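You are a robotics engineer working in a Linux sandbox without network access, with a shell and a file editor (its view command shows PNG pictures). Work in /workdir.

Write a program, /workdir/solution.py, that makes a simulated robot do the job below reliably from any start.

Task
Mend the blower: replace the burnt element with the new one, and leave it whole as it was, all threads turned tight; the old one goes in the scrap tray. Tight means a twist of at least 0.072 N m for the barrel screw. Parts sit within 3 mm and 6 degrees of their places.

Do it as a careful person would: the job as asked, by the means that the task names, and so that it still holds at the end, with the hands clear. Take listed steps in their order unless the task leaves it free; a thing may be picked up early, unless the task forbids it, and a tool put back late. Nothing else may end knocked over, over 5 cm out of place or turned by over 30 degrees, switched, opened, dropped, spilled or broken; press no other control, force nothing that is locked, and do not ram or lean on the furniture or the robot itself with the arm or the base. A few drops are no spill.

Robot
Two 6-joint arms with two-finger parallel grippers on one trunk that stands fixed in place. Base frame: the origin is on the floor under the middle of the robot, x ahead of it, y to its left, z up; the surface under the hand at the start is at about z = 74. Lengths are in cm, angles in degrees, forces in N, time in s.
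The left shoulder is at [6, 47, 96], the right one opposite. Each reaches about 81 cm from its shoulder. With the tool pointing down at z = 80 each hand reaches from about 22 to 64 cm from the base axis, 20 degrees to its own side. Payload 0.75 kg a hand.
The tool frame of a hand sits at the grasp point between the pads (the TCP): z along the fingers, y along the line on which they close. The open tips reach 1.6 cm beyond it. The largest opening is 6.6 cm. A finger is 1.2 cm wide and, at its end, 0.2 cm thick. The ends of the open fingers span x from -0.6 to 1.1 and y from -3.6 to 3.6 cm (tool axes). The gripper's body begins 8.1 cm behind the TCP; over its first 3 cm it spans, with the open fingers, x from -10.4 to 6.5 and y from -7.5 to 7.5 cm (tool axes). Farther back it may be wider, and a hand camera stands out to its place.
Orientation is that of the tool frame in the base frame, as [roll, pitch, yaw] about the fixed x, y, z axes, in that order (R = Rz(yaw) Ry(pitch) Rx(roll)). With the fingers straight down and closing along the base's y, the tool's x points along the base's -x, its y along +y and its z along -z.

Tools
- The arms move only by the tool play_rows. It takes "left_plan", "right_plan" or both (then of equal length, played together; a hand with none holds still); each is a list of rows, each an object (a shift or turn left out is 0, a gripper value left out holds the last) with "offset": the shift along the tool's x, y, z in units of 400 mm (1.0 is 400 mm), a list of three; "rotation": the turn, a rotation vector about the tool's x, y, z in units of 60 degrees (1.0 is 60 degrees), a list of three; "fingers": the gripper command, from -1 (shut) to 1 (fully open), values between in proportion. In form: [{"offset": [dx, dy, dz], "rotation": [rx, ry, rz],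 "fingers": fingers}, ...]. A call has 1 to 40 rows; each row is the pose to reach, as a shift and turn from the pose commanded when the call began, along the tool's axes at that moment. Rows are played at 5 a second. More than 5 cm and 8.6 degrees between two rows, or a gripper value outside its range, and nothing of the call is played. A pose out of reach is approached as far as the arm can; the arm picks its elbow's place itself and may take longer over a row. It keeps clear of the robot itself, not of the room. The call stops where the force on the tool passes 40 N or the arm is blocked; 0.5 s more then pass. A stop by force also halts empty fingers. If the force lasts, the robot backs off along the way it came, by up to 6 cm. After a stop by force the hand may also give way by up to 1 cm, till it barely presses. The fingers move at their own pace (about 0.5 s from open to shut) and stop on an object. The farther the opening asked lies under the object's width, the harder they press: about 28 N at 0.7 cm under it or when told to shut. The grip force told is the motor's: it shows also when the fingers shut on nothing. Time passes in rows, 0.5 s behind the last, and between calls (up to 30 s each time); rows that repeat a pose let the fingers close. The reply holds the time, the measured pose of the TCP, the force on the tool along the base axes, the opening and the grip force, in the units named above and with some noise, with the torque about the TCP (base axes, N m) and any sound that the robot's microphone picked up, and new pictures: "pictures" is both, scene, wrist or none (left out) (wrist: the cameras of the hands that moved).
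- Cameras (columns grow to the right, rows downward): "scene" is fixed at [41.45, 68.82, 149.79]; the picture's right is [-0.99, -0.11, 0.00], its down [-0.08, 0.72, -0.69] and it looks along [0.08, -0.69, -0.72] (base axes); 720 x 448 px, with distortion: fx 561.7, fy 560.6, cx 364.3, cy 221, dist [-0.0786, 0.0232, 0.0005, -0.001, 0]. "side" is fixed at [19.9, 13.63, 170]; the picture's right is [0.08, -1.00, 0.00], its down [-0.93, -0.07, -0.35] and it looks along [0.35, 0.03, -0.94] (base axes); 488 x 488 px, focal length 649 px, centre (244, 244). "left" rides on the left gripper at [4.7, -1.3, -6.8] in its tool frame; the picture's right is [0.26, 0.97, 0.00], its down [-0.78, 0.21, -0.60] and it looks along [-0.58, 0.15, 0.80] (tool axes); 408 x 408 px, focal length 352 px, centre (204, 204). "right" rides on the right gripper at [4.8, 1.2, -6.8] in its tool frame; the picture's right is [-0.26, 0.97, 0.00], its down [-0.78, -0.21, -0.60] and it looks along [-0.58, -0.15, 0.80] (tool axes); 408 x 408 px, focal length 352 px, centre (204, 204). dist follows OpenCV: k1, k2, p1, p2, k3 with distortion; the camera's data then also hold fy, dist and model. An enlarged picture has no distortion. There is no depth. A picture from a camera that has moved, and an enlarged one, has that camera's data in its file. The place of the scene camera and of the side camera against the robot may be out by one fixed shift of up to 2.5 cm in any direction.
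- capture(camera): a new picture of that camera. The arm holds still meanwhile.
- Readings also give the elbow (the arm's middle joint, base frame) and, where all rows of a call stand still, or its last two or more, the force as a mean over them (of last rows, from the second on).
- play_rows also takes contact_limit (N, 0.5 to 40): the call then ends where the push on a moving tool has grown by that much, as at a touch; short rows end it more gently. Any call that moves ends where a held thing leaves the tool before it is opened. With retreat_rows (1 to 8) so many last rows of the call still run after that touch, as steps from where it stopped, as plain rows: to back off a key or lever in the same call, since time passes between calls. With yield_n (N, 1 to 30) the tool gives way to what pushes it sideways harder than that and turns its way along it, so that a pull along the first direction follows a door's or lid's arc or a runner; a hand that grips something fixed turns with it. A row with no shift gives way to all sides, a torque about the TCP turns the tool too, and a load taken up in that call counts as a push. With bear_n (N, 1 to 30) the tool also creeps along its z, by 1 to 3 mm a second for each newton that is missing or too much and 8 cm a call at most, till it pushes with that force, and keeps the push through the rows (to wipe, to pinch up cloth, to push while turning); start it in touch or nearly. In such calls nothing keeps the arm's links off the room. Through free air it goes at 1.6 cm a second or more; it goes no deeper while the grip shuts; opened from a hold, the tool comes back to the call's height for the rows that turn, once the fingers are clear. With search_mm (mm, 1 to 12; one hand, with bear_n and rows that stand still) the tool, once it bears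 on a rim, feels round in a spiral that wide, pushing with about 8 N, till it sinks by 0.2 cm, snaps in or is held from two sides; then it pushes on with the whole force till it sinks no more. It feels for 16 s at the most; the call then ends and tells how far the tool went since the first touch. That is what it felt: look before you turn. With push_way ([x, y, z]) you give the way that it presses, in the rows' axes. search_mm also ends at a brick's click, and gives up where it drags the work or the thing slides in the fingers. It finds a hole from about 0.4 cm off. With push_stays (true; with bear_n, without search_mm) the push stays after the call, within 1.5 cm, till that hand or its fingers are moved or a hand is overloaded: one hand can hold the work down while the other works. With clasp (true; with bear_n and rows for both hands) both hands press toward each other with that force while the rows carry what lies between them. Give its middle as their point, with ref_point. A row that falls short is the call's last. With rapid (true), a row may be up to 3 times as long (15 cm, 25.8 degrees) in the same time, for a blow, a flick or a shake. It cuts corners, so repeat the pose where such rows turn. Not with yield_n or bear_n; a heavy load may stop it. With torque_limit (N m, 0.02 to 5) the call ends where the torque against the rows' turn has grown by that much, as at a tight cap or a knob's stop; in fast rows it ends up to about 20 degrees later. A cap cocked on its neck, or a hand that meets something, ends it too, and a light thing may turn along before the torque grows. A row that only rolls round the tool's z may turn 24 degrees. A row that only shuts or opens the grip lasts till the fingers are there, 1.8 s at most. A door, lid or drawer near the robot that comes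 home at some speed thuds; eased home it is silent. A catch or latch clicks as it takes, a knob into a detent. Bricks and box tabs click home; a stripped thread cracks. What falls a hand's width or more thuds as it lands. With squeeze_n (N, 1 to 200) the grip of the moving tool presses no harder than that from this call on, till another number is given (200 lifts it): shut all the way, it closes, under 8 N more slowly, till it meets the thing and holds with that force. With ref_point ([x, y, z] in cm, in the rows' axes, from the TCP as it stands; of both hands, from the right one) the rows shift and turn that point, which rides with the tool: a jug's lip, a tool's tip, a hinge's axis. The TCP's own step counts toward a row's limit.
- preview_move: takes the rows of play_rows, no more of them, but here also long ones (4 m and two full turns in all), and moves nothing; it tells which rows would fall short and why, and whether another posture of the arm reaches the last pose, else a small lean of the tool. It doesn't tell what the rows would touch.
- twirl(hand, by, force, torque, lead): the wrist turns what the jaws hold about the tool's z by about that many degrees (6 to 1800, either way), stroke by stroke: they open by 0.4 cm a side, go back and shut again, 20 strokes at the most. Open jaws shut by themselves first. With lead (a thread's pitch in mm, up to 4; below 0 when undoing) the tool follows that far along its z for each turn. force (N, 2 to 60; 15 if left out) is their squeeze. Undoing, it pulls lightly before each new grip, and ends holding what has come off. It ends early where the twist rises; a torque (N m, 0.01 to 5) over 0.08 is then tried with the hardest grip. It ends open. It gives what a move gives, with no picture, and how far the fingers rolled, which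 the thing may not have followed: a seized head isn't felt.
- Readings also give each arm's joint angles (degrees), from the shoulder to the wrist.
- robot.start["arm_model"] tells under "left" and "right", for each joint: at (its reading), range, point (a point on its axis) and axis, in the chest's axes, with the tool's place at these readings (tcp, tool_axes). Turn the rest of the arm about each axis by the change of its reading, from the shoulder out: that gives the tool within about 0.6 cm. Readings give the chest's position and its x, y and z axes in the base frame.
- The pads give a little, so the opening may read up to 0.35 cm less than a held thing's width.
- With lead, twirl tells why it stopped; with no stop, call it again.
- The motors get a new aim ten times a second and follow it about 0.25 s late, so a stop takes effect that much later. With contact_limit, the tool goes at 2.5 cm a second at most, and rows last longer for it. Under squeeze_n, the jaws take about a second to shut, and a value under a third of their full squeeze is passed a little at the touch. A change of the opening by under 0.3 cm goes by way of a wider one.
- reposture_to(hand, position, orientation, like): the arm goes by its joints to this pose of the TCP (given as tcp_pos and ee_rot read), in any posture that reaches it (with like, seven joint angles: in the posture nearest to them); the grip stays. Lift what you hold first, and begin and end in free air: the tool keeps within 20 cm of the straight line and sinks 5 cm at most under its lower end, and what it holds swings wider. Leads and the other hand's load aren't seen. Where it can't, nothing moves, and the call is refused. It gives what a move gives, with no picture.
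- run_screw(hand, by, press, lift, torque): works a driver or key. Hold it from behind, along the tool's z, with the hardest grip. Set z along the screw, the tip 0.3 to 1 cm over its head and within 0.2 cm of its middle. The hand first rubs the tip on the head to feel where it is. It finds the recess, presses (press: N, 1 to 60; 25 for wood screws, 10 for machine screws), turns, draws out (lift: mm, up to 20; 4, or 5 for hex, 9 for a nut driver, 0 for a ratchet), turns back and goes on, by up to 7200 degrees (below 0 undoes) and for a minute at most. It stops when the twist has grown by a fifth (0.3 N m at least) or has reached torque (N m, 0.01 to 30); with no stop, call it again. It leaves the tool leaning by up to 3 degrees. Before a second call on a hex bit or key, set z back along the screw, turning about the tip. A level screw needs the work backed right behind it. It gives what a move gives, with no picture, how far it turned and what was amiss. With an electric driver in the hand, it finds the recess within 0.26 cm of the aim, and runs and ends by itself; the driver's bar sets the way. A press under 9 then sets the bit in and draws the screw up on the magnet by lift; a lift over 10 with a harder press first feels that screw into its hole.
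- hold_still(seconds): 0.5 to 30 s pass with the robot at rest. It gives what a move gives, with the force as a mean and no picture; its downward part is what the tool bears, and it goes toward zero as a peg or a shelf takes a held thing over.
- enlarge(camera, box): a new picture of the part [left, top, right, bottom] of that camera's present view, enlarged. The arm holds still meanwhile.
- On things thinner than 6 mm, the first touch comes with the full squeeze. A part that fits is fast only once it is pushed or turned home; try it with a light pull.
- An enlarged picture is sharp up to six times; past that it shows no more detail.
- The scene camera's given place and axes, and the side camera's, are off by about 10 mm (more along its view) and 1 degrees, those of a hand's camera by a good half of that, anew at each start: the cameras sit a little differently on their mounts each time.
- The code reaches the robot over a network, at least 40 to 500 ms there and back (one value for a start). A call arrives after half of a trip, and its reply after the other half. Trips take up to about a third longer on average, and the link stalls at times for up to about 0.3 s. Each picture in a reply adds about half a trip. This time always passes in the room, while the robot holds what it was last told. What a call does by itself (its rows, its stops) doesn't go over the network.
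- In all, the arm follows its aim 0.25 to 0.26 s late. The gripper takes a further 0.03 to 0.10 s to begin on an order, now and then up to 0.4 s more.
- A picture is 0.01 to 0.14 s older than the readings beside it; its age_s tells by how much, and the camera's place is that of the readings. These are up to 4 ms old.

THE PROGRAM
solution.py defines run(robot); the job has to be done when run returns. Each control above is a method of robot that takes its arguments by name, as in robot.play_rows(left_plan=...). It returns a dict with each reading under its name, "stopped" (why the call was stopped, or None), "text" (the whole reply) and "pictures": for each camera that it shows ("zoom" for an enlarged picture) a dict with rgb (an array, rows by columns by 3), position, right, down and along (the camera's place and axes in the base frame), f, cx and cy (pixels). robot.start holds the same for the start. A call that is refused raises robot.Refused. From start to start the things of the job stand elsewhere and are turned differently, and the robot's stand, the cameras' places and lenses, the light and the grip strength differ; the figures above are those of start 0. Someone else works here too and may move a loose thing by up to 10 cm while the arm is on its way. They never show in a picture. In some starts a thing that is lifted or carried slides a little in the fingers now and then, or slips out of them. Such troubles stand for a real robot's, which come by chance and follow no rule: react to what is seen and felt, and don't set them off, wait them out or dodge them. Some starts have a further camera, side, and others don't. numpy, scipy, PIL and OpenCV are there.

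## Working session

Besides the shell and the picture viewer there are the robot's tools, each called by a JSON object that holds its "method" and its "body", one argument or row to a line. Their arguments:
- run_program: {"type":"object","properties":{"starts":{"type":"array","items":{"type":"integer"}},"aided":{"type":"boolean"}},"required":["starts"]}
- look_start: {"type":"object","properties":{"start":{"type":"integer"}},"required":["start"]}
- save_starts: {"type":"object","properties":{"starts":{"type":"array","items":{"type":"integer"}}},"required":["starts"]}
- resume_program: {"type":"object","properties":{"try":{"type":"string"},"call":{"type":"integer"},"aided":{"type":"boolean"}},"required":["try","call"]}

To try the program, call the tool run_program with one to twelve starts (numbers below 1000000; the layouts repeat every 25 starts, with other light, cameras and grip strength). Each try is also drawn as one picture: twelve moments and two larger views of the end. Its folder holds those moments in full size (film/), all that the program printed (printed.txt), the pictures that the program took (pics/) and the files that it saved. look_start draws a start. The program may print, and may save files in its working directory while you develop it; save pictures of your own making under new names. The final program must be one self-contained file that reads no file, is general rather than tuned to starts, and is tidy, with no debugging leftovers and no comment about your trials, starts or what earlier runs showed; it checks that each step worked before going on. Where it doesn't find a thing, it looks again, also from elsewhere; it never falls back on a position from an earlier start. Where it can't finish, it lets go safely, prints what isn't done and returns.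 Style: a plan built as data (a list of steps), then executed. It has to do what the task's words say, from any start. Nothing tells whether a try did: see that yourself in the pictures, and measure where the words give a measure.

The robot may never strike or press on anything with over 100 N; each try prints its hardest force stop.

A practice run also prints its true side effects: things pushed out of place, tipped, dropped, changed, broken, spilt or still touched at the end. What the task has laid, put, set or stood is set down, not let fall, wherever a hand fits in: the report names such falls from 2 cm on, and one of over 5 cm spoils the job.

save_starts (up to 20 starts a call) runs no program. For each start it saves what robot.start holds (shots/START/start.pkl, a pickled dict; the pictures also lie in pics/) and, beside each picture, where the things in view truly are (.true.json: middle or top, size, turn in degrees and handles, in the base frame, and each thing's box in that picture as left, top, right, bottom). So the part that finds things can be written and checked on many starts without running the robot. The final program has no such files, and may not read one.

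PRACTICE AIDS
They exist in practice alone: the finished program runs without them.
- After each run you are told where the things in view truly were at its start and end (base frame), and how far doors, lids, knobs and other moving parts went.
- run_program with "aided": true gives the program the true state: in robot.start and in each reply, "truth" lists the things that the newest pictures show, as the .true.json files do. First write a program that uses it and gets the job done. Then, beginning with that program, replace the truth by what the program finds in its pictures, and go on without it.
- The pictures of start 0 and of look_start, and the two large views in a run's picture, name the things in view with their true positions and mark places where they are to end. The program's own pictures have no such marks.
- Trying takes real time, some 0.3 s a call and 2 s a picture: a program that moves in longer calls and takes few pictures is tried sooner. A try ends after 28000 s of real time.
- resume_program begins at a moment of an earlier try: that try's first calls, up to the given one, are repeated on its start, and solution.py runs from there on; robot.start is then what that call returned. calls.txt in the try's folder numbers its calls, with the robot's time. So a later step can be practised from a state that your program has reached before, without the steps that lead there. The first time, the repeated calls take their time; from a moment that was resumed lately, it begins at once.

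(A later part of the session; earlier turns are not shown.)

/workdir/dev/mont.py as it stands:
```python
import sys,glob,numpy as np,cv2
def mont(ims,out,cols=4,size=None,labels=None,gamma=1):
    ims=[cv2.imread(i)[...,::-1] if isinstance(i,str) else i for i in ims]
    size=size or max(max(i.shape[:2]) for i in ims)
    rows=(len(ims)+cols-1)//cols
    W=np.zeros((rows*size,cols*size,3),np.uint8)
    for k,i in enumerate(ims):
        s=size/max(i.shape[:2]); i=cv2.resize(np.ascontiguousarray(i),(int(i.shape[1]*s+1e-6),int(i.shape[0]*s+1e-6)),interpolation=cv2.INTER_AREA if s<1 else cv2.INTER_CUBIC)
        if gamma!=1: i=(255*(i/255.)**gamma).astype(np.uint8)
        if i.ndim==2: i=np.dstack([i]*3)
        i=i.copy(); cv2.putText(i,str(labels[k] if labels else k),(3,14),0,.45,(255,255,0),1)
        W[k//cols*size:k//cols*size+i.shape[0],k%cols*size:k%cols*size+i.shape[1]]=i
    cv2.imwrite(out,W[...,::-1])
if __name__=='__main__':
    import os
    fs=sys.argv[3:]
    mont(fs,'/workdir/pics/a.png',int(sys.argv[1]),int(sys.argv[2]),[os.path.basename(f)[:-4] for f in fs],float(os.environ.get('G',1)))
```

```bash
cd /workdir; cat dev/src/j_job.py
```

```text
# ---------------------------------------------------------------- the job

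# For each part: the height of its foot where it meets what it goes onto, and whether it snaps in.
Fit = collections.namedtuple("Fit", "entry snaps")
FITS = {"new element": Fit(0.9, True), "sleeve": Fit(5.2, False), "barrel": Fit(6.8, False),
        "guard": Fit(4.8, False), "nozzle": Fit(7.5, True)}
NUDGED = vec(0.06, 0.06, 0.005, 0.02, 0.02, 0.6)
SEATED = vec(0.03, 0.03, 0.03, 0.3, 0.3, 0.7)
# The height of the bit in a tight screw, how far a screw rises until it is free, and how far in one stroke.
BIT_HEIGHT, THREAD, RISE = 0.56, 0.47, 0.055
STROKE, TIGHT_TORQUE = 270, 0.18
UNDO_SCREWS = [("undo", 0), ("undo", 1), ("put_back", "driver")]


class Job(Hands):
    """The steps of the repair. Each may be called again after it has failed."""

    def __init__(self, robot):
        super().__init__(robot)
        self.levels = [BIT_HEIGHT] * len(SCREW_HOLES)

    def stack_height(self):
        return max([part.p[2] + part.model.top for part in self.world.riders(self.blower)], default=0)

    def height_of(self, thing):
        return self.world.relative(thing, self.blower)[0][2]

    def look_at_blower(self, around=None, width=None):
        """The left camera learns where the blower and its outermost part are."""
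        arm, world = self.left, self.world
        self.view = world.snap(arm, around, width)
        world.make_out(arm, self.view, self.blower, (NUDGED, 10 * NUDGED), ORIGIN, 0.4)
        world.observe(arm, self.view, self.board)
        return [world.observe(arm, self.view, part) for part in world.riders(self.blower)[-1:]]

    def shows_on_top(self):
        return min(self.look_at_blower()) > WELL_SEEN

    def gauge(self, thing, play=IN_JAWS):
        """Learns how the held part stands to the blower; returns the height of its foot."""
        self.regard(thing, play)
        self.look_at_blower()
        self.world.observe(self.left, self.view, thing)
        return self.height_of(thing)

    def pull_off(self, thing):
        """Grips the outermost part and draws it straight up until it is free."""
        def look(_):
            if not self.shows_on_top():
                raise Trouble(f"the {thing.name} does not show on the blower")

        arm, rested = self.left, (thing.p, thing.R)
        self.stand_by(self.right)
        self.grip_from_above(thing, look)
        p, R = arm.pose()
        for _ in range(5):
            if arm.pose()[0][2] < p[2] + 0.7:
                arm.push(0.5 * Z)
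        if self.gauge(thing, IN_JAWS * (1, 1, 5, 1, 1, 1)) < SEATS[thing.name] + 0.4:
            self.release(thing, self.blower, *rested, SEATED)
            raise Trouble(f"the {thing.name} does not come off", UNDO_SCREWS if thing.name == "barrel" else ())
        arm.move(p + (self.stack_height() - SEATS[thing.name] + 2.2) * Z, R, step=0.9)
        self.regard(thing)

    def wrist_for(self, thing, p, R):
        """The angle of the last joint at which the held thing has this pose on the board."""
        at, axes, _ = self.aim(thing, self.board, p, R)
        return wrap(bearing(axes[:, 0]) - bearing(thing.parent.chain.shoulder - at))

    def either_way(self, thing, p, yaw):
        """Of two turns of the held thing, half a turn apart, the one that is easier for the wrist."""
        return min((turn(Z * yaw), turn(Z * (yaw + 180))), key=lambda R: abs(self.wrist_for(thing, p, R)))

    def take_off(self, name):
        """Takes a part off and stands it aside; the barrel on the bar, which leaves room for its screws."""
        thing = self.world[name]
        if thing.p is None:
            self.locate(thing)
        if thing.parent is self.blower:
            self.pull_off(thing)
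        if thing.parent is self.left and name == "barrel":
            self.set_down(thing, BAR_TOP, self.either_way(thing, BAR_TOP, 90), floor=BAR_TOP[2])
        elif thing.parent is self.left:
            self.park(thing)

    def is_in_tray(self, thing):
        p, R = self.world.relative(thing, self.world["tray"])
        return thing.parent is self.board and np.all(np.abs(p + R @ thing.model.middle) < (5.5, 4, 3))

    def scrap(self, name):
        thing, tray = self.world[name], self.world["tray"]
        self.find(tray.name)
        if thing.p is None:
            self.locate(thing)
        if self.is_in_tray(thing):
            return
        self.fetch(thing, self.right)
        self.stand_by(self.left)
        self.face(self.right, self.world.place_of(tray), 30)
        self.check_on(self.right, tray)
        spots = [(tray.p + x * tray.R[:, 0]) * (1, 1, 0) for x in (0, -1.5, 1.5)]
        self.lay_down(thing, spots, TRAY_FLOOR, look=[tray])
        self.forget(thing)
        self.seek(thing)
        if not self.is_in_tray(thing):
            raise Trouble(f"the {name} is not in the tray")

    def steer(self, thing, R, height, how, offset=ORIGIN, **options):
        """Brings the foot of the held part to this height over the plate."""
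        how(self.left, *self.aim(thing, self.blower, offset + height * Z, R), **options)

    def start_on(self, thing, R):
        """Gets the held part started on what it goes onto; where it catches, tries a little to the side."""
        entry, clear = FITS[thing.name].entry, self.stack_height()
        self.steer(thing, R, clear + 3, self.travel)
        for height in (clear + 1.5, entry + 0.4):
            self.gauge(thing)
            self.steer(thing, R, height, Arm.go, within=0.1, step=1.2)
        for offset in (ORIGIN, ORIGIN, *(0.09 * heading(angle) for angle in range(0, 360, 60))):
            self.steer(thing, R, entry + 0.3, Arm.settle, offset)
            self.gauge(thing, IN_JAWS / 2)
            self.steer(thing, R, entry + 0.3, Arm.settle, offset, within=0.04)
            self.steer(thing, R, entry, Arm.nudge, offset)
            self.steer(thing, R, entry - 0.5, Arm.nudge, offset, free=False)
            if self.gauge(thing, IN_JAWS * (1, 1, 3, 1, 1, 1)) < entry - 0.25:
                return
        raise Trouble(f"the {thing.name} does not go on")

    def is_fast(self):
        """Presses the held part harder until it snaps in; if it is silent, tries it with a light pull."""
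        for _ in range(3):
            if not self.link.heard("snap"):
                self.left.push(-0.3 * Z)
        return self.link.heard("snap") or self.left.push(0.1 * Z) + self.left.push(0.35 * Z) < 0.15

    def put_on(self, name):
        thing, seat = self.world[name], SEATS[name]
        self.fetch(thing, self.left)
        R = self.either_way(thing, ORIGIN, 0) if name == "new element" else UPRIGHT
        self.link.sounds.clear()
        self.start_on(thing, R)
        if self.height_of(thing) > seat + 1.5:
            self.steer(thing, R, seat + 1.2, Arm.move, step=0.7)
            self.gauge(thing)
            self.steer(thing, R, seat + 1.1, Arm.settle, within=0.05)
            self.steer(thing, R, seat + 0.5, Arm.nudge)
        for height in (seat, seat - 0.3):
            self.steer(thing, R, height, Arm.nudge, free=False)
        if not (self.is_fast() if FITS[name].snaps else self.gauge(thing, IN_JAWS * (1, 1, 3, 1, 1, 1)) < seat + 0.2):
            raise Trouble(f"the {name} does not go home")
        self.release(thing, self.blower, seat * Z, R, SEATED)
        if not self.shows_on_top():
            self.lose(thing, "does not show on its seat")

    def put_back(self, name):
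        thing = self.world[name]
        self.fetch(thing, self.right)
        p, R = self.taken_from[name]
        self.set_down(thing, p, R @ turn(-Z * bearing(-thing.R[2])) @ turn(Z * bearing(R[2])))
        self.stand_by(self.right)

    def steer_bit(self, spot, height, how, **options):
        """Brings the driver's tip to this height over a spot of the plate."""
        place = self.world.place_of(self.blower, spot + height * Z)
        how(self.left, place, frame(-Z, self.left.pose()[1][:, 0]), self.world["driver"].p, **options)

    def carry_bit(self, place):
        self.travel(self.left, place, downward(bearing(self.left.chain.shoulder - place)), self.world["driver"].p)

    def sight_tip(self):
        """Learns just where the driver's tip is, with the plain mat behind it."""
        driver, arm = self.world["driver"], self.left
        spot = self.free_spots(arm, lambda place, free: min(free, 8) - 0.05 * norm(place - arm.chain.shoulder))[0]
        self.carry_bit(self.world.place_of(self.board, spot + 8 * Z))
        self.regard(driver, IN_JAWS * (1, 1, 2, 1, 1, 12))
        self.view = self.world.snap(arm, self.world.place_of(driver), 4.5)
        plays, rolls = (IN_JAWS * (0.5, 0.5, 0.5, 0.5, 0.5, 5), 2 * IN_JAWS), [(0, roll, 0) for roll in (0, 20, -20, 45)]
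        if not self.world.make_out(arm, self.view, driver, plays, self.grip_point(driver), 0.6, rolls):
            raise Trouble("the driver's tip does not show")

    def look_at_bit(self):
        """Learns where the driver's tip is on the blower, and returns that."""
        self.look_at_blower(self.world.place_of(self.world["driver"]), 7)
        return self.world.relative(self.world["driver"], self.blower)[0]

    def bring_bit(self, screw):
        """Takes the driver's tip to a screw. A touch on the plate beside it tells how far the tip stands out."""
        driver, beside = self.world["driver"], turn(-50 * Z) @ SCREW_HOLES[screw]
        for _ in range(3):
            self.fetch(driver, self.left)
            self.sight_tip()
            if self.is_held_well(driver):
                break
        self.carry_bit(self.world.place_of(self.blower, beside + 10 * Z))
        for height in (5, 0.9):
            self.look_at_blower()
            self.steer_bit(beside, height, Arm.go, step=2)
        for depth in (0.45, 0.8, 1.15):
            self.steer_bit(beside, 0.65 - depth, Arm.nudge, free=False)
            self.steer_bit(beside, -depth, Arm.nudge, free=False)
            if self.look_at_bit()[2] > 0.25 - depth:
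                self.world.loosen(driver, (0, 0, 0.3, 0, 0, 0))
                self.world.touch(driver, self.blower, beside, (9, 9, 0.01))
                return self.steer_bit(beside, self.levels[screw] + 0.8, Arm.move)
        raise Trouble("the driver's tip does not meet the plate")

    def stroke(self, screw, way):
        """Sets the bit into a screw and swings the wrist once. Returns whether that met the torque."""
        arm, hole, level = self.left, SCREW_HOLES[screw], self.levels[screw]
        is_firm = level < BIT_HEIGHT + 2.5 * RISE
        arm.roll(arm.q[5] - way * STROKE / 2)
        self.steer_bit(hole, level + 0.65, Arm.settle, within=0.15)
        self.look_at_bit()
        self.steer_bit(hole, level + 0.6, Arm.settle, within=0.07)
        self.steer_bit(hole, level + 0.2, Arm.nudge)
        self.steer_bit(hole, level - (0.45 if is_firm or way > 0 else 0.2), Arm.nudge, free=False)
        limit = TIGHT_TORQUE * (2 if is_firm and way < 0 else 1)
        return (arm.roll(way * STROKE, 12 if is_firm else 22, torque_limit=limit)
                and arm.roll(way * min(40, 170 - abs(arm.q[5])), 8, torque_limit=limit))

    def lift_bit(self, screw):
        arm, driver = self.left, self.world["driver"]
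        height = self.height_of(driver)
        arm.nudge(arm.point(driver.p) + 0.8 * Z, arm.pose()[1], driver.p)
        if self.height_of(driver) < height + 0.55:
            self.steer_bit(SCREW_HOLES[screw], height + 0.8, Arm.nudge)

    def drive(self, screw, way, is_done):
        """Works a screw, stroke by stroke. The bit's height tells whether it sat in the screw, and how far that is out."""
        driver, hole, levels, doubts = self.world["driver"], SCREW_HOLES[screw], [], 0
        self.bring_bit(screw)
        for _ in range(20):
            resists = self.stroke(screw, way)
            miss = self.look_at_bit() - hole - (self.levels[screw] - way * RISE / 2) * Z
            doubts = 0 if norm(miss[:2]) < 0.35 and abs(miss[2]) < 0.14 + RISE * doubts else doubts + 1
            if not doubts:
                self.world.loosen(driver, (0, 0, 0, 0.1, 0.4, 0), self.grip_point(driver))
                self.world.touch(driver, self.blower, hole, (0.05, 0.05, 9))
                self.levels[screw] = self.height_of(driver)
                levels.append(self.levels[screw])
            self.lift_bit(screw)
            done = is_done(self.levels[screw] - BIT_HEIGHT, resists, levels)
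            if done or doubts or resists:
                self.steer_bit(hole, 10, Arm.move)
                if done:
                    return
                self.bring_bit(screw)
        raise Trouble(f"screw {screw + 1} does not come to its end")

    def undo(self, screw):
        """Turns a screw back until it has risen by its thread and rises no more."""
        def is_free(risen, resists, levels):
            stays = len(levels) > 3 and np.ptp(levels[-4:]) < 1.5 * RISE
            return risen > 0.7 * THREAD and (resists or stays or len(levels) > THREAD / RISE + 1)

        self.drive(screw, -1, is_free)

    def tighten(self, screw):
        """Turns a screw in until it is down and resists with the torque."""
        self.drive(screw, 1, lambda risen, resists, _: resists and risen < 0.4 * THREAD)

    def clear_hands(self):
        for arm in self.world.arms:
            self.back_off(arm)
            self.stand_by(arm)

    def recover(self):
        """After a setback: notes what has left the jaws, gets the hands clear and looks at the blower again."""
        self.link.call("hold_still", seconds=1)
        for arm in self.world.arms:
            thing = self.held_by(arm)
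            if thing is not None and not self.is_gripped(thing):
                self.forget(thing)
            if self.held_by(arm) is None:
                arm.set_fingers(arm.gap + 1.2)
            self.back_off(arm)
        self.world.doubt_arms()
        for arm in sorted(self.world.arms, key=lambda arm: len(self.world.riders(arm))):
            self.stand_by(arm)
        if self.blower.p is not None:
            self.check_blower()

    def put_away(self, hand):
        """Sets down whatever a hand still holds."""
        thing = self.held_by(getattr(self, hand))
        if thing is not None and thing.parent is self.left and angle_between(thing.R[:, 2], -Z) < 45:
            (self.park if RESTS[thing.name][0][1][2, 2] > 0.9 else self.hand_over)(thing)
        if thing is not None and isinstance(thing.parent, Arm):
            self.lay_handily(thing)

    def let_go(self, hand):
        """The last resort: lowers a hand over a free place until its load rests on the mat, and opens it."""
        arm = getattr(self, hand)
        thing = self.held_by(arm)
        if thing is not None:
            spot = self.free_spots(arm, lambda place, free: min(free, 10) - 0.1 * norm(place - arm.chain.shoulder))[0]
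            place, R = self.world.place_of(self.board, spot), arm.pose()[1]
            self.travel(arm, place + Z * (3 - Room(self.world, arm).height(place, R)), R)
            for _ in range(12):
                if arm.push(-0.5 * Z) < 0.2:
                    break
            self.release(thing, self.board, *self.world.relative(thing, self.board), SHIFTED)

    def attempt(self, action, *arguments):
        """Does a step, and returns the trouble if there was one."""
        try:
            getattr(self, action)(*arguments)
        except Trouble as trouble:
            return trouble
        except (ValueError, np.linalg.LinAlgError) as fault:
            return Trouble(f"a reckoning failed ({fault})")
        return None


PLAN = [
    ("learn_mount", "right"),
    ("learn_mount", "left"),
    ("find_kit",),
    ("survey",),
    ("find", "tray"),
    ("find", "driver"),
    ("find", "new element"),
    ("take_off", "nozzle"),
    ("take_off", "guard"),
    *UNDO_SCREWS,
    ("take_off", "barrel"),
    ("take_off", "sleeve"),
    ("scrap", "burnt element"),
    ("put_on", "new element"),
    ("put_on", "sleeve"),
    ("put_on", "barrel"),
    ("tighten", 0),
    ("tighten", 1),
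    ("put_back", "driver"),
    ("put_on", "guard"),
    ("put_on", "nozzle"),
    ("clear_hands",),
]
RETREAT = [("put_away", "left"), ("put_away", "right"), ("let_go", "left"), ("let_go", "right"), ("clear_hands",)]
MOST_SETBACKS = 4


def describe(step):
    return " ".join(map(str, step)).replace("_", " ")


def execute(job, plan):
    """Works through a plan; a step that fails is tried again. Returns the steps that are not done."""
    steps, setbacks = collections.deque(plan), collections.Counter()
    while steps:
        step = steps[0]
        trouble = job.attempt(*step)
        if trouble is None:
            steps.popleft()
            continue
        print(f"Setback in '{describe(step)}': {trouble}")
        setbacks[step] += 1
        job.attempt("recover")
        if setbacks[step] > MOST_SETBACKS:
            break
        steps.extendleft(reversed(trouble.first))
    return steps


def run(robot):
    job = Job(robot)
    left_over = execute(job, PLAN)
    if left_over:
        for step in RETREAT:
            execute(job, [step])
        print("Not done:", "; ".join(map(describe, left_over)))
    else:
        print("The blower is mended.")
```

```bash
cd /workdir; cat solution.py; cat dev/drive.py; cat dev/dbg.py; cat dev/ed.py; cat dev/lint.py; ls dev
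```

```text
exec(open('/workdir/dev/S.py').read()); exec(open('/workdir/dev/dbg.py').read()); exec(open('/workdir/dev/drive.py').read())
CFG=json.load(open('/workdir/dev/cfg.json'))
globals().update(CFG.get('set',{}))
class Done(Exception): pass
import builtins
LOGF=open('log.txt','w',buffering=1); NOTES=[]
def print(*a,**k):
    builtins.print(*a,file=LOGF,**k)
    if a and str(a[0]).startswith(('Setback','Not done','The blower','LEFT','END','TROUBLE')): NOTES.append('@%d '%CALLS[0]+' '.join(map(str,a))[:110])
_attempt=Job.attempt; NEXT=[0]; T0=time.time()
def attempt(self,action,*args):
    step=(action,*args); k=NEXT[0]; own=k<len(PLAN) and PLAN[k]==step
    if own and k>=CFG.get('end',99): raise Done
    print('STEP',k if own else '-',action,*args,'call',CALLS[0],'t',self.link.readings['time'],'real',round(time.time()-T0),flush=True)
    r=_attempt(self,action,*args)
    if r is None and own: NEXT[0]+=1
    dump(self,'c%d.pkl'%CALLS[0],step=NEXT[0],trouble=r is not None)
    open('states.txt','a').write('%s %s c%d.pkl\n'%(self.link.readings['time'],','.join(map(str,self.link.readings['left_tcp_pos'])),CALLS[0]))
    if r is not None:
        import traceback; print('   at',' > '.join('%s:%d'%(f.name,f.lineno) for f in traceback.extract_tb(r.__traceback__)[1:] if f.name!='g'),'call',CALLS[0])
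    elif TRUTH and args and args[0] in TN: compare(self,'blower',args[0])
    if r is not None and CFG.get('halt'): print('TROUBLE',r); raise Done
    return r
Job.attempt=attempt
_run=run
def run(robot):
    VERB[0]=CFG.get('verb',1); print('wall',time.strftime('%H:%M:%S')); job=None
    try:
        if robot.start['time']==0: return _run(robot)
        if 'state' in CFG: name=glob.glob('/workdir/runs/'+CFG['state'])[0]
        else:
            key='%s %s '%(robot.start['time'],','.join(map(str,robot.start['left_tcp_pos'])))
            name=[os.path.dirname(f)+'/'+l.split()[2] for f in sorted(glob.glob('/workdir/runs/*/states.txt')) for l in open(f) if l.startswith(key)][-1]
        S=pickle.load(open(name,'rb')); job=restore(Job,robot,name); NEXT[0]=CFG.get('step',S.get('step')); print('resumed',name)
        if CFG.get('exp'):
            exec(open('/workdir/dev/'+CFG['exp']).read(),globals()); return experiment(job)
        if S.get('trouble'): job.attempt('recover')
        print('LEFT',list(execute(job,PLAN[NEXT[0]:])))
    except Done: pass
    finally:
        savelog(); print('END call',CALLS[0],'real',round(time.time()-T0),'wall',time.strftime('%H:%M:%S'),'cpu',round(time.process_time()),'cwd',os.getcwd(),'MB',__import__('resource').getrusage(0).ru_maxrss//1024,{k:np.round(v).tolist() for k,v in SPENT.items()}); builtins.print('\n'.join(NOTES if len(NOTES)<9 else NOTES[:4]+['...']+NOTES[-4:]))
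# development hooks: logging of observations, truth comparison, state pickles
import json,os
NPIC=[0]; SPENT={}; LOG=[]; CALLS=[0]; VERB=[1]; TRUTH={}; PLAYS=[]; SCREWS=[]
_call=Link.call
def call(self,name,**kw):
    t0=time.time(); s0=self.readings['time']; r=_call(self,name,**kw); CALLS[0]+=1; NPIC[0]+=name in('capture','enlarge'); e=SPENT.setdefault(name,[0,0,0]); e[0]+=1; e[1]+=time.time()-t0; e[2]+=self.readings['time']-s0
    for t in r.get('truth',[]):
        if 'centre' in t: TRUTH[t['name']]=dict(t,call=CALLS[0])
    s=[(t['centre'],t['yaw'],t['tilt']) for t in r.get('truth',[]) if 'barrel screw' in t['name'] and 'centre' in t]
    if s: SCREWS[:]=s
    if r.get('stopped') and VERB[0]: print('      ! call',CALLS[0],r['stopped'][:90])
    h=[l for l in r.get('text','').split('\n') if 'heard' in l]
    if h and VERB[0]: print('      ~ call',CALLS[0],h)
    return r
Link.call=call
def _all(w,arm):
    LOG[-1]['all']={t.name:w.seen_from(arm,t) for t in w.things.values() if t.p is not None}
    LOG[-1]['sketch']=[t.name for t in w.things.values() if t.model is not MODELS[t.name]]
    LOG[-1]['hands']=[(h.gap,*w.seen_from(arm,h)) for h in w.arms]
_match=World.match
def match(self,arm,view,item):
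    p0,R0=self.seen_from(arm,item)
    f,lesson=_match(self,arm,view,item); p,R=lesson[:2]
    name=item.side+' hand' if isinstance(item,Arm) else item.name
    if not getattr(view,'logged',0):
        view.logged=1; LOG.append(dict(view=dict(k=NPIC[0],f=view.f,cx=view.centre[0]+.5,cy=view.centre[1]+.5),call=CALLS[0],arm=arm.side,gap=arm.gap,items=[])); _all(self,arm)
    LOG[-1]['items'].append((name,p0,R0,p,R,f))
    if name not in LOG[-1]['all']: _all(self,arm)
    if VERB[0]>1: print('      obs',CALLS[0],arm.side[0],name,'%.2f'%f,'d',R.T@(p-p0),R.T@rotvec(R@R0.T))
    return f,lesson
World.match=match
_learn=World.learn
def learn(self,viewer,*a):
    _learn(self,viewer,*a)
    if isinstance(viewer,Arm): _all(self,viewer)
World.learn=learn
_play=Arm.play
def play(self,path,free=True,boost=1.0):
    q0,s0=self.q,self.play_state.copy(); _play(self,path,free,boost); PLAYS.append((CALLS[0],self.side,q0,s0,path[-1],len(path),free,boost,self.q,self.play_state.copy()))
Arm.play=play
def savelog(name='log.pkl'):
    for e in LOG: e['view'].update(back=e['view']['k']-NPIC[0]-1,dir=os.getcwd())
    pickle.dump(LOG,open(name,'wb')); pickle.dump(PLAYS,open('plays.pkl','wb'))
def dump(job,name,**more):
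    w=job.world; w.catch_up(); ref=lambda x:None if x is None else ('arm',x.side) if isinstance(x,Arm) else ('thing',x.name)
    S=dict(more,time=job.link.readings['time'],tcp=job.link.readings['left_tcp_pos'],calls=CALLS[0],spread=w.spread,arms={a.side:(a.errors,a.play_state,w.joints[a],w.mounts[a]) for a in w.arms},
       things={t.name:(ref(t.parent),t.p,t.R) for t in w.things.values()},model=job.link.robot.start['arm_model'],sketch=[t.name for t in w.things.values() if t.model is not MODELS[t.name]],
       notes={k:v for k,v in vars(job).items() if isinstance(v,(dict,list,float,int,np.ndarray))})
    pickle.dump(S,open(name,'wb'))
def restore(cls,robot,name):
    S=pickle.load(open(name,'rb')); robot.start['arm_model']=S['model']; robot.start['pictures']=START['pictures']
    job=cls(robot); w=job.world; CALLS[0]=S['calls']; w.spread=S['spread']
    for a in w.arms: a.errors,a.play_state,w.joints[a],w.mounts[a]=S['arms'][a.side]
    for n,(par,p,R) in S['things'].items():
        t=w[n]; t.p,t.R=p,R; t.parent=None if par is None else w[par[1]] if par[0]=='thing' else getattr(w,par[1])
    for n in S.get('sketch',[]): w[n].model=SKETCHES[n]
    n=S['notes']; job.last_seen.update(n.pop('last_seen')); vars(job).update(n); return job
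TN={'new element':('new element',vec(0,0,2.15)),'burnt element':('burnt element',vec(0,0,2.15)),'tray':('scrap tray',vec(0,0,1.4)),'driver':('cross screwdriver',vec(0,0,10.2)),
    'nozzle':('nozzle',vec(0,0,2.2)),'guard':('heat guard',vec(0,0,2.9)),'barrel':('steel barrel',vec(0,0,3.75)),'sleeve':('sleeve',vec(0,0,2.9)),'blower':('hand blower',vec(3.75,0,-4.55))}
def compare(job,*names):
    w=job.world; out=[]
    for n in names:
        T=[t for k,t in TRUTH.items() if TN[n][0] in k and ('hand blower'!=TN[n][0] or 'board' not in k)]
        if w[n].p is None or not T: out.append(n+' ?'); continue
        t=T[0]; p,R=w.relative(w[n],None)
        out.append('%s err%s tilt %.1f/%s yaw %.0f/%s%s'%(n,p+R@TN[n][1]-t['centre'],angle_between(R[:,2],Z),t['tilt'],bearing(R[:,0]) if R[2,2]>.7 else bearing(R[:,2]),t['yaw'],'' if t['call']==CALLS[0] else ' (old %d)'%(CALLS[0]-t['call'])))
    print('   =',CALLS[0],'; '.join(out))
_shut=Hands.shut
def shut(self,arm,thing):
    p,R=self.world.relative(thing,arm); sf=arm.set_fingers; gaps=[]
    arm.set_fingers=lambda *a,**k:(sf(*a,**k),gaps.append(arm.gap))[0]
    try: _shut(self,arm,thing)
    finally:
        del arm.set_fingers
        h=-p@R[:,2]
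        if VERB[0]: print('   shut',CALLS[0],arm.side,thing.name,'gap',gaps[:1],'h %.2f'%h,'off',p+R[:,2]*h,'axis',R[:,2])
Hands.shut=shut

def _tr(name,part='centre'): return [t[part] for k,t in TRUTH.items() if name in k]
_stroke=Job.stroke
def stroke(self,screw,way):
    c=CALLS[0]; r=_stroke(self,screw,way)
    if VERB[0]: print('   stroke',CALLS[0],'n',CALLS[0]-c,screw,way,r,'M',self.left.read('moment')[2],'q7',round(self.left.q[5]),'pre',self.world.relative(self.world['driver'],self.blower)[0]-SCREW_HOLES[screw],end=' ')
    return r
Job.stroke=stroke
_touch=World.touch
def touch(self,thing,base,place,within):
    p=self.relative(thing,base)[0]-place; t0=thing.p; _touch(self,thing,base,place,within)
    if VERB[0]: print('TOUCH' if within[0]>1 else 'sat',p,'tip',thing.p,'d',thing.p-t0,end='\n' if within[0]>1 else ' ')
World.touch=touch
_lift=Job.lift_bit
def lift_bit(self,screw):
    if VERB[0]: print('at',self.world.relative(self.world['driver'],self.blower)[0]-SCREW_HOLES[screw],'fit',' '.join('%s%.0f'%(i[0][:3],100*i[5]) for i in LOG[-1]['items']),[s[0][2] for s in SCREWS])
    _lift(self,screw)
Job.lift_bit=lift_bit
_sight=Job.sight_tip
def sight_tip(self):
    d=self.world['driver']; p0=d.p; _sight(self)
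    if VERB[0]: print('   sight',CALLS[0],d.p,'d',d.p-p0,'roll %.0f'%bearing(d.R[:,0]),'gap',self.left.gap,'fit',[round(i[5],2) for e in LOG[-2:] for i in e['items']])
Job.sight_tip=sight_tip
_gauge=Job.gauge
def gauge(self,thing,*a):
    h=_gauge(self,thing,*a); p,R=self.world.relative(thing,self.blower)
    if VERB[0]: print('   gauge',CALLS[0],thing.name,p,rotvec(R),'fit',' '.join('%s%.0f'%(i[0][:3],100*i[5]) for i in LOG[-1]['items'] if i[5] is not None),'F',self.left.read('wrist_force'))
    return h
Job.gauge=gauge
def traced(cls,name):
    f=getattr(cls,name)
    def g(self,*a,**k):
        if VERB[0]: print('  >',CALLS[0],name,*[x.name for x in a if isinstance(x,Thing)],flush=True)
        return f(self,*a,**k)
    setattr(cls,name,g)
for _n in 'seek locate pick_lying pick_standing lay_handily hand_over park pull_off find_pins check_blower is_fast'.split(): traced(Job,_n)
def edit(name,*pairs):
    f=name if name.startswith('/') else '/workdir/dev/src/'+name; s=open(f).read()
    for a,b in pairs:
        if isinstance(a,tuple):
            assert s.count(a[0])==1,(name,a,s.count(a[0]))
            i=s.index(a[0]); j=s.index(a[1],i) if a[1] else len(s); s=s[:i]+b+s[j:]
        else:
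            assert s.count(a)==1,(name,a,s.count(a)); s=s.replace(a,b)
    open(f,'w').write(s)
# crude static check of the joined sources: unknown names, unknown attributes, argument counts, unused definitions
import ast,glob,builtins,inspect,re,sys
src=''.join(open(f).read() for f in sorted(glob.glob('/workdir/dev/src/[a-y]_*.py'))); G={}; exec(compile(src,'all','exec'),G); T=ast.parse(src)
classes=[c for c in G.values() if inspect.isclass(c) and c.__module__=='builtins' and c.__name__ in G]
stored={n.attr for n in ast.walk(T) if isinstance(n,ast.Attribute) and isinstance(n.ctx,ast.Store)}
methods={}
for c in classes:
    for k,v in vars(c).items(): methods.setdefault(k,[]).append(v)
owners={'self','world','arm','room','view','thing','taker','giver','job','chain','driver','tray','model'}
for f in ast.walk(T):
    if isinstance(f,ast.FunctionDef) and f.col_offset<=4:
        local={a.arg for n in ast.walk(f) if isinstance(n,ast.arguments) for a in n.args+n.kwonlyargs+[x for x in (n.vararg,n.kwarg) if x]}|{n.id for n in ast.walk(f) if isinstance(n,ast.Name) and isinstance(n.ctx,ast.Store)}|{n.name for n in ast.walk(f) if isinstance(n,(ast.FunctionDef,ast.ExceptHandler))}
        loads={n.id for n in ast.walk(f) if isinstance(n,ast.Name) and isinstance(n.ctx,ast.Load)}
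        for n in loads-local-set(G)-set(dir(builtins)): print('unknown name',f.name,n)
        for n in local-loads-{'_','self',f.name}: print('unused',f.name,n)
for n in ast.walk(T):
    if isinstance(n,ast.Attribute) and (getattr(n.value,'id',None) in owners or getattr(n.value,'attr',None) in('world','left','right','link')):
        if n.attr not in stored and n.attr not in methods and n.attr!='parent': print('unknown attribute',n.lineno,n.attr)
    if isinstance(n,ast.Call) and isinstance(n.func,ast.Attribute) and n.func.attr in methods and not any(isinstance(a,ast.Starred) for a in n.args) and not any(k.arg is None for k in n.keywords) and getattr(n.func.value,'id','')not in('np','cv2') and getattr(n.func.value,'attr','')!='linalg':
        ok=False
        for m in methods[n.func.attr]:
            try: inspect.signature(m.__func__ if isinstance(m,staticmethod) else m).bind(*[0]*(len(n.args)+(not isinstance(m,staticmethod))),**{k.arg:0 for k in n.keywords}); ok=True
            except TypeError: pass
        if not ok: print('bad call',n.lineno,n.func.attr)
for n in ast.walk(T):
    names=[n.name] if isinstance(n,(ast.FunctionDef,ast.ClassDef)) else [t.id for x in n.targets for t in ast.walk(x) if isinstance(t,ast.Name) and t.id.isupper()] if isinstance(n,ast.Assign) else []
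    for k in names:
        if len(re.findall(r'\b%s\b'%k,src))<2 and not k.startswith('__'): print('never used',k)
print(len(src.splitlines()),'lines; longest',max(map(len,src.splitlines())),'; over 120:',sum(len(l)>120 for l in src.splitlines()))
S.py
__pycache__
cfg.json
dbg.py
drive.py
drv1.pkl
drv2.pkl
drv3.pkl
ed.py
exp.py
exp_fingers.py
fails.py
fake.py
fing.pkl
fit1.py
fric.py
inner0.pkl
inner1.pkl
kin0.py
lib0.py
lint.py
m1.py
mont.py
outer0.pkl
outer1.pkl
outer2.pkl
play.py
pm.py
q1.py
q2.py
q3.py
rect.py
refit.py
sfm.py
show.py
src
src_bak1
src_bak2
t2.py
t_drv.py
t_drv2.py
t_drv3.py
t_el.py
t_find.py
t_fing.py
t_hand.py
t_holes.py
t_inner.py
t_inner2.py
t_ne.py
t_outer.py
t_outer2.py
t_plays.py
t_plays2.py
t_screws.py
t_seek.py
t_strokes.py
tips.py
tune.py
```

```bash
cd /workdir; cat dev/show.py dev/fake.py dev/t_screws.py dev/tune.py; grep -n "STEP\|Setback" runs/069_start53/log.txt | head -60
```

```text
# python3 dev/show.py run cols size call...   (overlay of logged views; no calls: all)
exec(open('/workdir/dev/tune.py').read())
run=(glob.glob('/workdir/runs/'+sys.argv[1])+glob.glob('/workdir/runs/%s*'%sys.argv[1]))[0]; L=pickle.load(open(run+'/log.pkl','rb')); sel=sys.argv[4:]
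def want(c): return not sel or any((int(s.split('-')[0])<=c<=int(s.split('-')[-1])) for s in sel)
ims=[];lab=[]
for e in L:
    if not want(e['call']): continue
    v=View(unpack(e['view'])); names=[i[0] for i in e['items']]
    items=[((SKETCHES if n in e.get('sketch',[]) else MODELS)[n],*pr) for n,pr in e['all'].items() if n in names]; extra=[(MODELS[n],*pr) for n,pr in e['all'].items() if n not in names]
    for side,(g,p,R) in zip(('left','right'),e['hands']): (items if side+' hand' in names else extra).append((hand_model(g),p,R))
    if os.environ.get('RAW'): items=items[:0]; ims.append(v.rgb.astype(np.uint8))
    else: ims.append(overlay(v,items,scale=int(sys.argv[3])/v.size.max(),extra=extra,gamma=.8))
    lab.append('%d %s '%(e['call'],e['arm'][0])+' '.join('%s%.0f'%(i[0][:3],100*i[5]) for i in e['items'] if i[5] is not None))
mont(ims,'/workdir/pics/a.png',int(sys.argv[2]),int(sys.argv[3]),lab)
# offline stand-in: restores a dumped state, moves kinematically (for geometry checks only)
exec(open('/workdir/dev/S.py').read()); exec(open('/workdir/dev/dbg.py').read())
import copy
class Fake:
    def __init__(self): self.start=copy.deepcopy(START)
def setq(job,arm,q,gap=None):
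    r=job.link.readings; p,R=arm.chain.forward(q); j=np.zeros(7); j[Chain.JOINTS]=q
    r[arm.side+'_joint angles']=list(j); r[arm.side+'_tcp_pos']=list(p); r[arm.side+'_ee_rot']=list(Rotation.from_matrix(R).as_euler('xyz',degrees=True))
    if gap is not None: r[arm.side+'_finger_gap']=gap
def fake(name):
    job=restore(Job,Fake(),glob.glob('/workdir/runs/'+name)[0]); job.link.readings=dict(job.link.readings)
    for a in job.world.arms:
        h=job.held_by(a); setq(job,a,job.world.joints[a],HOLDS[h.name].width if h else 6.6)
        a.play=lambda path,a=a,**k:(setq(job,a,path[-1]),dict(stopped=None))[1]
    return job
exec(open('/workdir/dev/tune.py').read())
ims=[];lab=[]
for spec in sys.argv[1:]:
    run,calls=spec.split(':'); L=pickle.load(open(glob.glob('/workdir/runs/'+run)[0]+'/log.pkl','rb'))
    for c in map(int,calls.split(',')):
        e=min(L,key=lambda e:abs(e['call']-c)); v=View(unpack(e['view'])); p,R=e['all']['barrel']
        for h in SCREW_HOLES:
            P=p+R@(h+.6*Z); c0=v.project(P); s=v.f/P[2]*1.5
            g=np.linspace(-s,s,250); M=np.stack(np.meshgrid(g,g),-1)+c0
            im=cv2.remap(v.rgb,M.astype(np.float32),None,cv2.INTER_CUBIC); ims.append(np.clip(im,0,255).astype(np.uint8)); lab.append('%s %d'%(run[-2:],e['call']))
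mont(ims,'/workdir/pics/a.png',8,200,lab)
import sys,json,os
sys.path.insert(0,'/workdir/dev')
exec(open('/workdir/dev/S.py').read())
from mont import mont
def unpack(v): return v if 'rgb' in v else dict(v,rgb=cv2.imdecode(v['png'],cv2.IMREAD_COLOR) if 'png' in v else cv2.imread(sorted(glob.glob(v['dir']+'/pics/*.png'),key=lambda f:int(os.path.basename(f).split('_')[0]))[v['back']])[...,::-1].copy())
def loadpic(f):
    p=json.load(open(f[:-4]+'.json')); p['rgb']=cv2.imread(f)[...,::-1].copy(); return p
COL={RAGGED:(255,160,200),ANY:(255,255,0),PALE:(255,255,255),DARK:(0,255,255),WARM:(255,0,0),COOL:(0,0,255),GREEN:(0,255,0),NOT_GREEN:(255,0,255)}
NOSCREEN=np.zeros((0,4,3))
def faces_of(items):
    F=[m.quads[m.solid&m.facing(-R.T@p)]@R.T+p for m,p,R in items]
    return np.concatenate(F) if F else NOSCREEN
def overlay(view,items,scale=2,gamma=.7,crop=None,extra=[],pad=20):
    im=(255*(view.rgb/255)**gamma).astype(np.uint8); P=[];T=[]
    for k,(m,p,R) in enumerate(items):
        loc,n,t=view.trace(m,p,R,Screen(faces_of([x for j,x in enumerate(items) if j!=k]+extra),NOSCREEN),most=700)
        P.append(view.project(loc@R.T+p));T.append(t)
    x0=y0=0
    if crop is not None:
        Q=np.vstack([P[k] for k in crop])
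        if len(Q):
            c=(Q.min(0)+Q.max(0))/2;h=int(min(np.ptp(Q,axis=0).max()/2+pad,view.size.min()/2-1)); c=np.clip(c,h,view.size-h-1).astype(int)
            x0,y0=c-h; im=im[y0:y0+2*h,x0:x0+2*h]; scale=scale*408/(2*h)
    im=cv2.resize(im,None,fx=scale,fy=scale,interpolation=cv2.INTER_CUBIC)
    for p,t in zip(np.vstack(P),np.concatenate(T)):
        q=(p-[x0,y0]+.5)*scale-.5
        cv2.circle(im,(int(q[0]*16),int(q[1]*16)),10,COL[t],-1,cv2.LINE_AA,4)
    return im
def anchor(model,loc):
    a,b=model.ends[:,0],model.ends[:,1]; d=b-a; L=np.maximum((d*d).sum(1),1e-9)
    t=np.clip((loc@d.T-(a*d).sum(1))/L,0,1)
    dist=(loc*loc).sum(1)[:,None]-2*(loc@a.T+t*(loc@d.T))+(a*a).sum(1)+2*t*(a*d).sum(1)+t*t*L
    e=dist.argmin(1); return e,t[np.arange(len(e)),e][:,None]
def lens(v,P):
    if not hasattr(v,'f0'): v.f0,v.c0=v.f,v.centre
    v.f=v.f0*(1+P.get('df',0)/100); v.centre=v.c0+vec(P.get('dcx',0),P.get('dcy',0))*v.f0/352
def tune(scene,P,shots,sig,reaches=(8,6,4,3,3,2,2),fixed=(),psig=0.5,verbose=True):
    """scene(P,shot)->list of (model,p,R) in shot frame; shot: dict(view,group,p,R) ; groups share a 6-dof correction with prior sig (about frame origin).
    Items flagged by a 4th element False are only occluders."""
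    names=[k for k in P if k not in fixed]; P0=dict(P); groups=sorted({s['group'] for s in shots}); n=len(names); N=n+6*len(groups)
    for s in shots: s.setdefault('p0',s['p']); s.setdefault('R0',s['R'])
    for reach in reaches:
        H=np.zeros((N,N));g=np.zeros(N);res=[];cache={}
        for s in shots:
            key=s.get('key')
            if key not in cache or key is None:
                cache[key]=[scene(P,s)]+[scene({**P,k:P[k]+1e-3},s) for k in names]
            S=cache[key]; v=s['view']; lens(v,P); place=lambda it:(it[0],s['p']+s['R']@it[1],s['R']@it[2])
            items=[place(it) for it in S[0]]; gi=n+6*groups.index(s['group']); s['res']=[]
            for k,(m,p,R) in enumerate(items):
                if len(S[0][k])>3: continue
                loc,nor,t=v.trace(m,p,R,Screen(np.concatenate([faces_of([x for j,x in enumerate(items) if j!=k]),s.get('things',NOSCREEN)]),s.get('screen',NOSCREEN)))
                if len(loc)<3: continue
                pts=loc@R.T+p; pix=v.project(pts); miss,st=v.nearest_edges(pix,nor,t,reach)
                w=np.clip((st-1.5)/6,0,1)/(1+(miss/(.6*reach))**2)**2*0.3/.25
                J=np.zeros((len(loc),N)); J[:,gi:gi+6]=np.einsum('ni,nij->nj',nor,v.shifts(pts,s['p']))
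                J[:,gi:gi+6]=J[:,gi:gi+6]
                e,u=anchor(m,loc); base=v.project((m.ends[e,0]*(1-u)+m.ends[e,1]*u)@R.T+p)
                for j in range(n):
                    m2,p2,R2=place(S[1+j][k]); lens(v,{**P,names[j]:P[names[j]]+1e-3})
                    J[:,j]=((v.project((m2.ends[e,0]*(1-u)+m2.ends[e,1]*u)@R2.T+p2)-base)*nor).sum(1)/1e-3
                lens(v,P); idx=np.r_[0:n,gi:gi+6]; Jc=J[:,idx]
                H[np.ix_(idx,idx)]+=(Jc.T*w)@Jc; g[idx]+=(Jc.T*w)@miss; r=np.where(st>3,miss,9); res.append(r); s['res'].append(r)
        for j,k in enumerate(names): H[j,j]+=1/psig**2; g[j]+=(P0[k]-P[k])/psig**2
        for i,G in enumerate(groups):
            s=[s for s in shots if s['group']==G][0]; d=np.r_[s['p0']-s['p'],rotvec(s['R0']@s['R'].T)]; W=np.linalg.inv(sig) if np.ndim(sig)==2 else np.diag(1/np.square(sig))
            H[n+6*i:n+6*i+6,n+6*i:n+6*i+6]+=W; g[n+6*i:n+6*i+6]+=W@d
        d=np.linalg.solve(H,g)
        for j,k in enumerate(names): P[k]+=d[j]
        for s in shots:
            c=d[n+6*groups.index(s['group']):][:6]; s['p']=s['p']+c[:3]; s['R']=turn(c[3:])@s['R']
        r=np.abs(np.concatenate(res))
        if verbose: print(reach,'median %.2f in1 %.2f'%(np.median(r),(r<1).mean()),flush=True)
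    sd=np.sqrt(np.diag(np.linalg.inv(H)))
    print(', '.join('%s=%.3f(%.3f)'%(k,P[k],e) for k,e in zip(names,sd)))
    return P
2:STEP 0 learn_mount right call 0 t 0.0 real 0
3:STEP 1 learn_mount left call 14 t 15.7 real 36
4:STEP 2 find_kit call 22 t 25.9 real 46
5:STEP 3 survey call 26 t 34.2 real 68
6:STEP 4 find tray call 44 t 81.8 real 99
9:STEP 5 find driver call 48 t 88.8 real 107
12:STEP 6 find new element call 52 t 95.0 real 115
15:STEP 7 take_off nozzle call 61 t 112.5 real 129
22:STEP 8 take_off guard call 88 t 142.1 real 153
28:STEP 9 undo 0 call 115 t 176.2 real 185
45:STEP 10 undo 1 call 322 t 435.1 real 512
64:STEP 11 put_back driver call 527 t 691.1 real 798
68:STEP 12 take_off barrel call 568 t 751.8 real 871
73:STEP 13 take_off sleeve call 595 t 785.7 real 918
79:STEP 14 scrap burnt element call 628 t 823.7 real 962
88:STEP 15 put_on new element call 687 t 899.9 real 1046
107:STEP 16 put_on sleeve call 810 t 1056.8 real 1209
117:STEP 17 put_on barrel call 864 t 1113.0 real 1277
127:STEP 18 tighten 0 call 915 t 1166.4 real 1331
185:STEP 19 tighten 1 call 1419 t 1818.7 real 1994
189:Setback in 'tighten 1': the left arm stopped in row 3 (left hand): the force on the tool passed its limit at 40 N (the readings are from after the stop); the commanded pose is now the measured one
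190:STEP - recover call 1420 t 1820.2 real 1997
195:STEP 19 tighten 1 call 1432 t 1846.0 real 2028
212:Setback in 'tighten 1': there is no free way for the left hand
213:STEP - recover call 1574 t 2024.7 real 2191
215:STEP 19 tighten 1 call 1581 t 2041.2 real 2204
279:Setback in 'tighten 1': screw 2 does not come to its end
280:STEP - recover call 2189 t 2800.3 real 2902
282:STEP 19 tighten 1 call 2195 t 2809.2 real 2909
349:Setback in 'tighten 1': screw 2 does not come to its end
350:STEP - recover call 2814 t 3605.8 real 3630
352:STEP 19 tighten 1 call 2820 t 3614.5 real 3638
387:STEP 20 put_back driver call 3118 t 4010.8 real 4010
391:STEP 21 put_on guard call 3151 t 4063.4 real 4054
401:Setback in 'put on guard': the guard does not show on its seat
402:STEP - recover call 3209 t 4121.5 real 4110
406:STEP 21 put_on guard call 3237 t 4210.0 real 4197
411:Setback in 'put on guard': the blower is not to be seen
412:STEP - recover call 3262 t 4296.3 real 4279
416:STEP 21 put_on guard call 3290 t 4388.8 real 4369
421:Setback in 'put on guard': the blower is not to be seen
422:STEP - recover call 3315 t 4475.6 real 4462
426:STEP 21 put_on guard call 3343 t 4568.3 real 4557
431:Setback in 'put on guard': the blower is not to be seen
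432:STEP - recover call 3368 t 4647.6 real 4633
436:STEP 21 put_on guard call 3396 t 4726.3 real 4706
441:Setback in 'put on guard': the blower is not to be seen
442:STEP - recover call 3421 t 4801.8 real 4776
446:STEP - put_away left call 3449 t 4879.6 real 4845
447:STEP - put_away right call 3449 t 4879.6 real 4845
448:STEP - let_go left call 3449 t 4879.6 real 4845
449:STEP - let_go right call 3449 t 4879.6 real 4845
450:STEP - clear_hands call 3449 t 4879.6 real 4845
```

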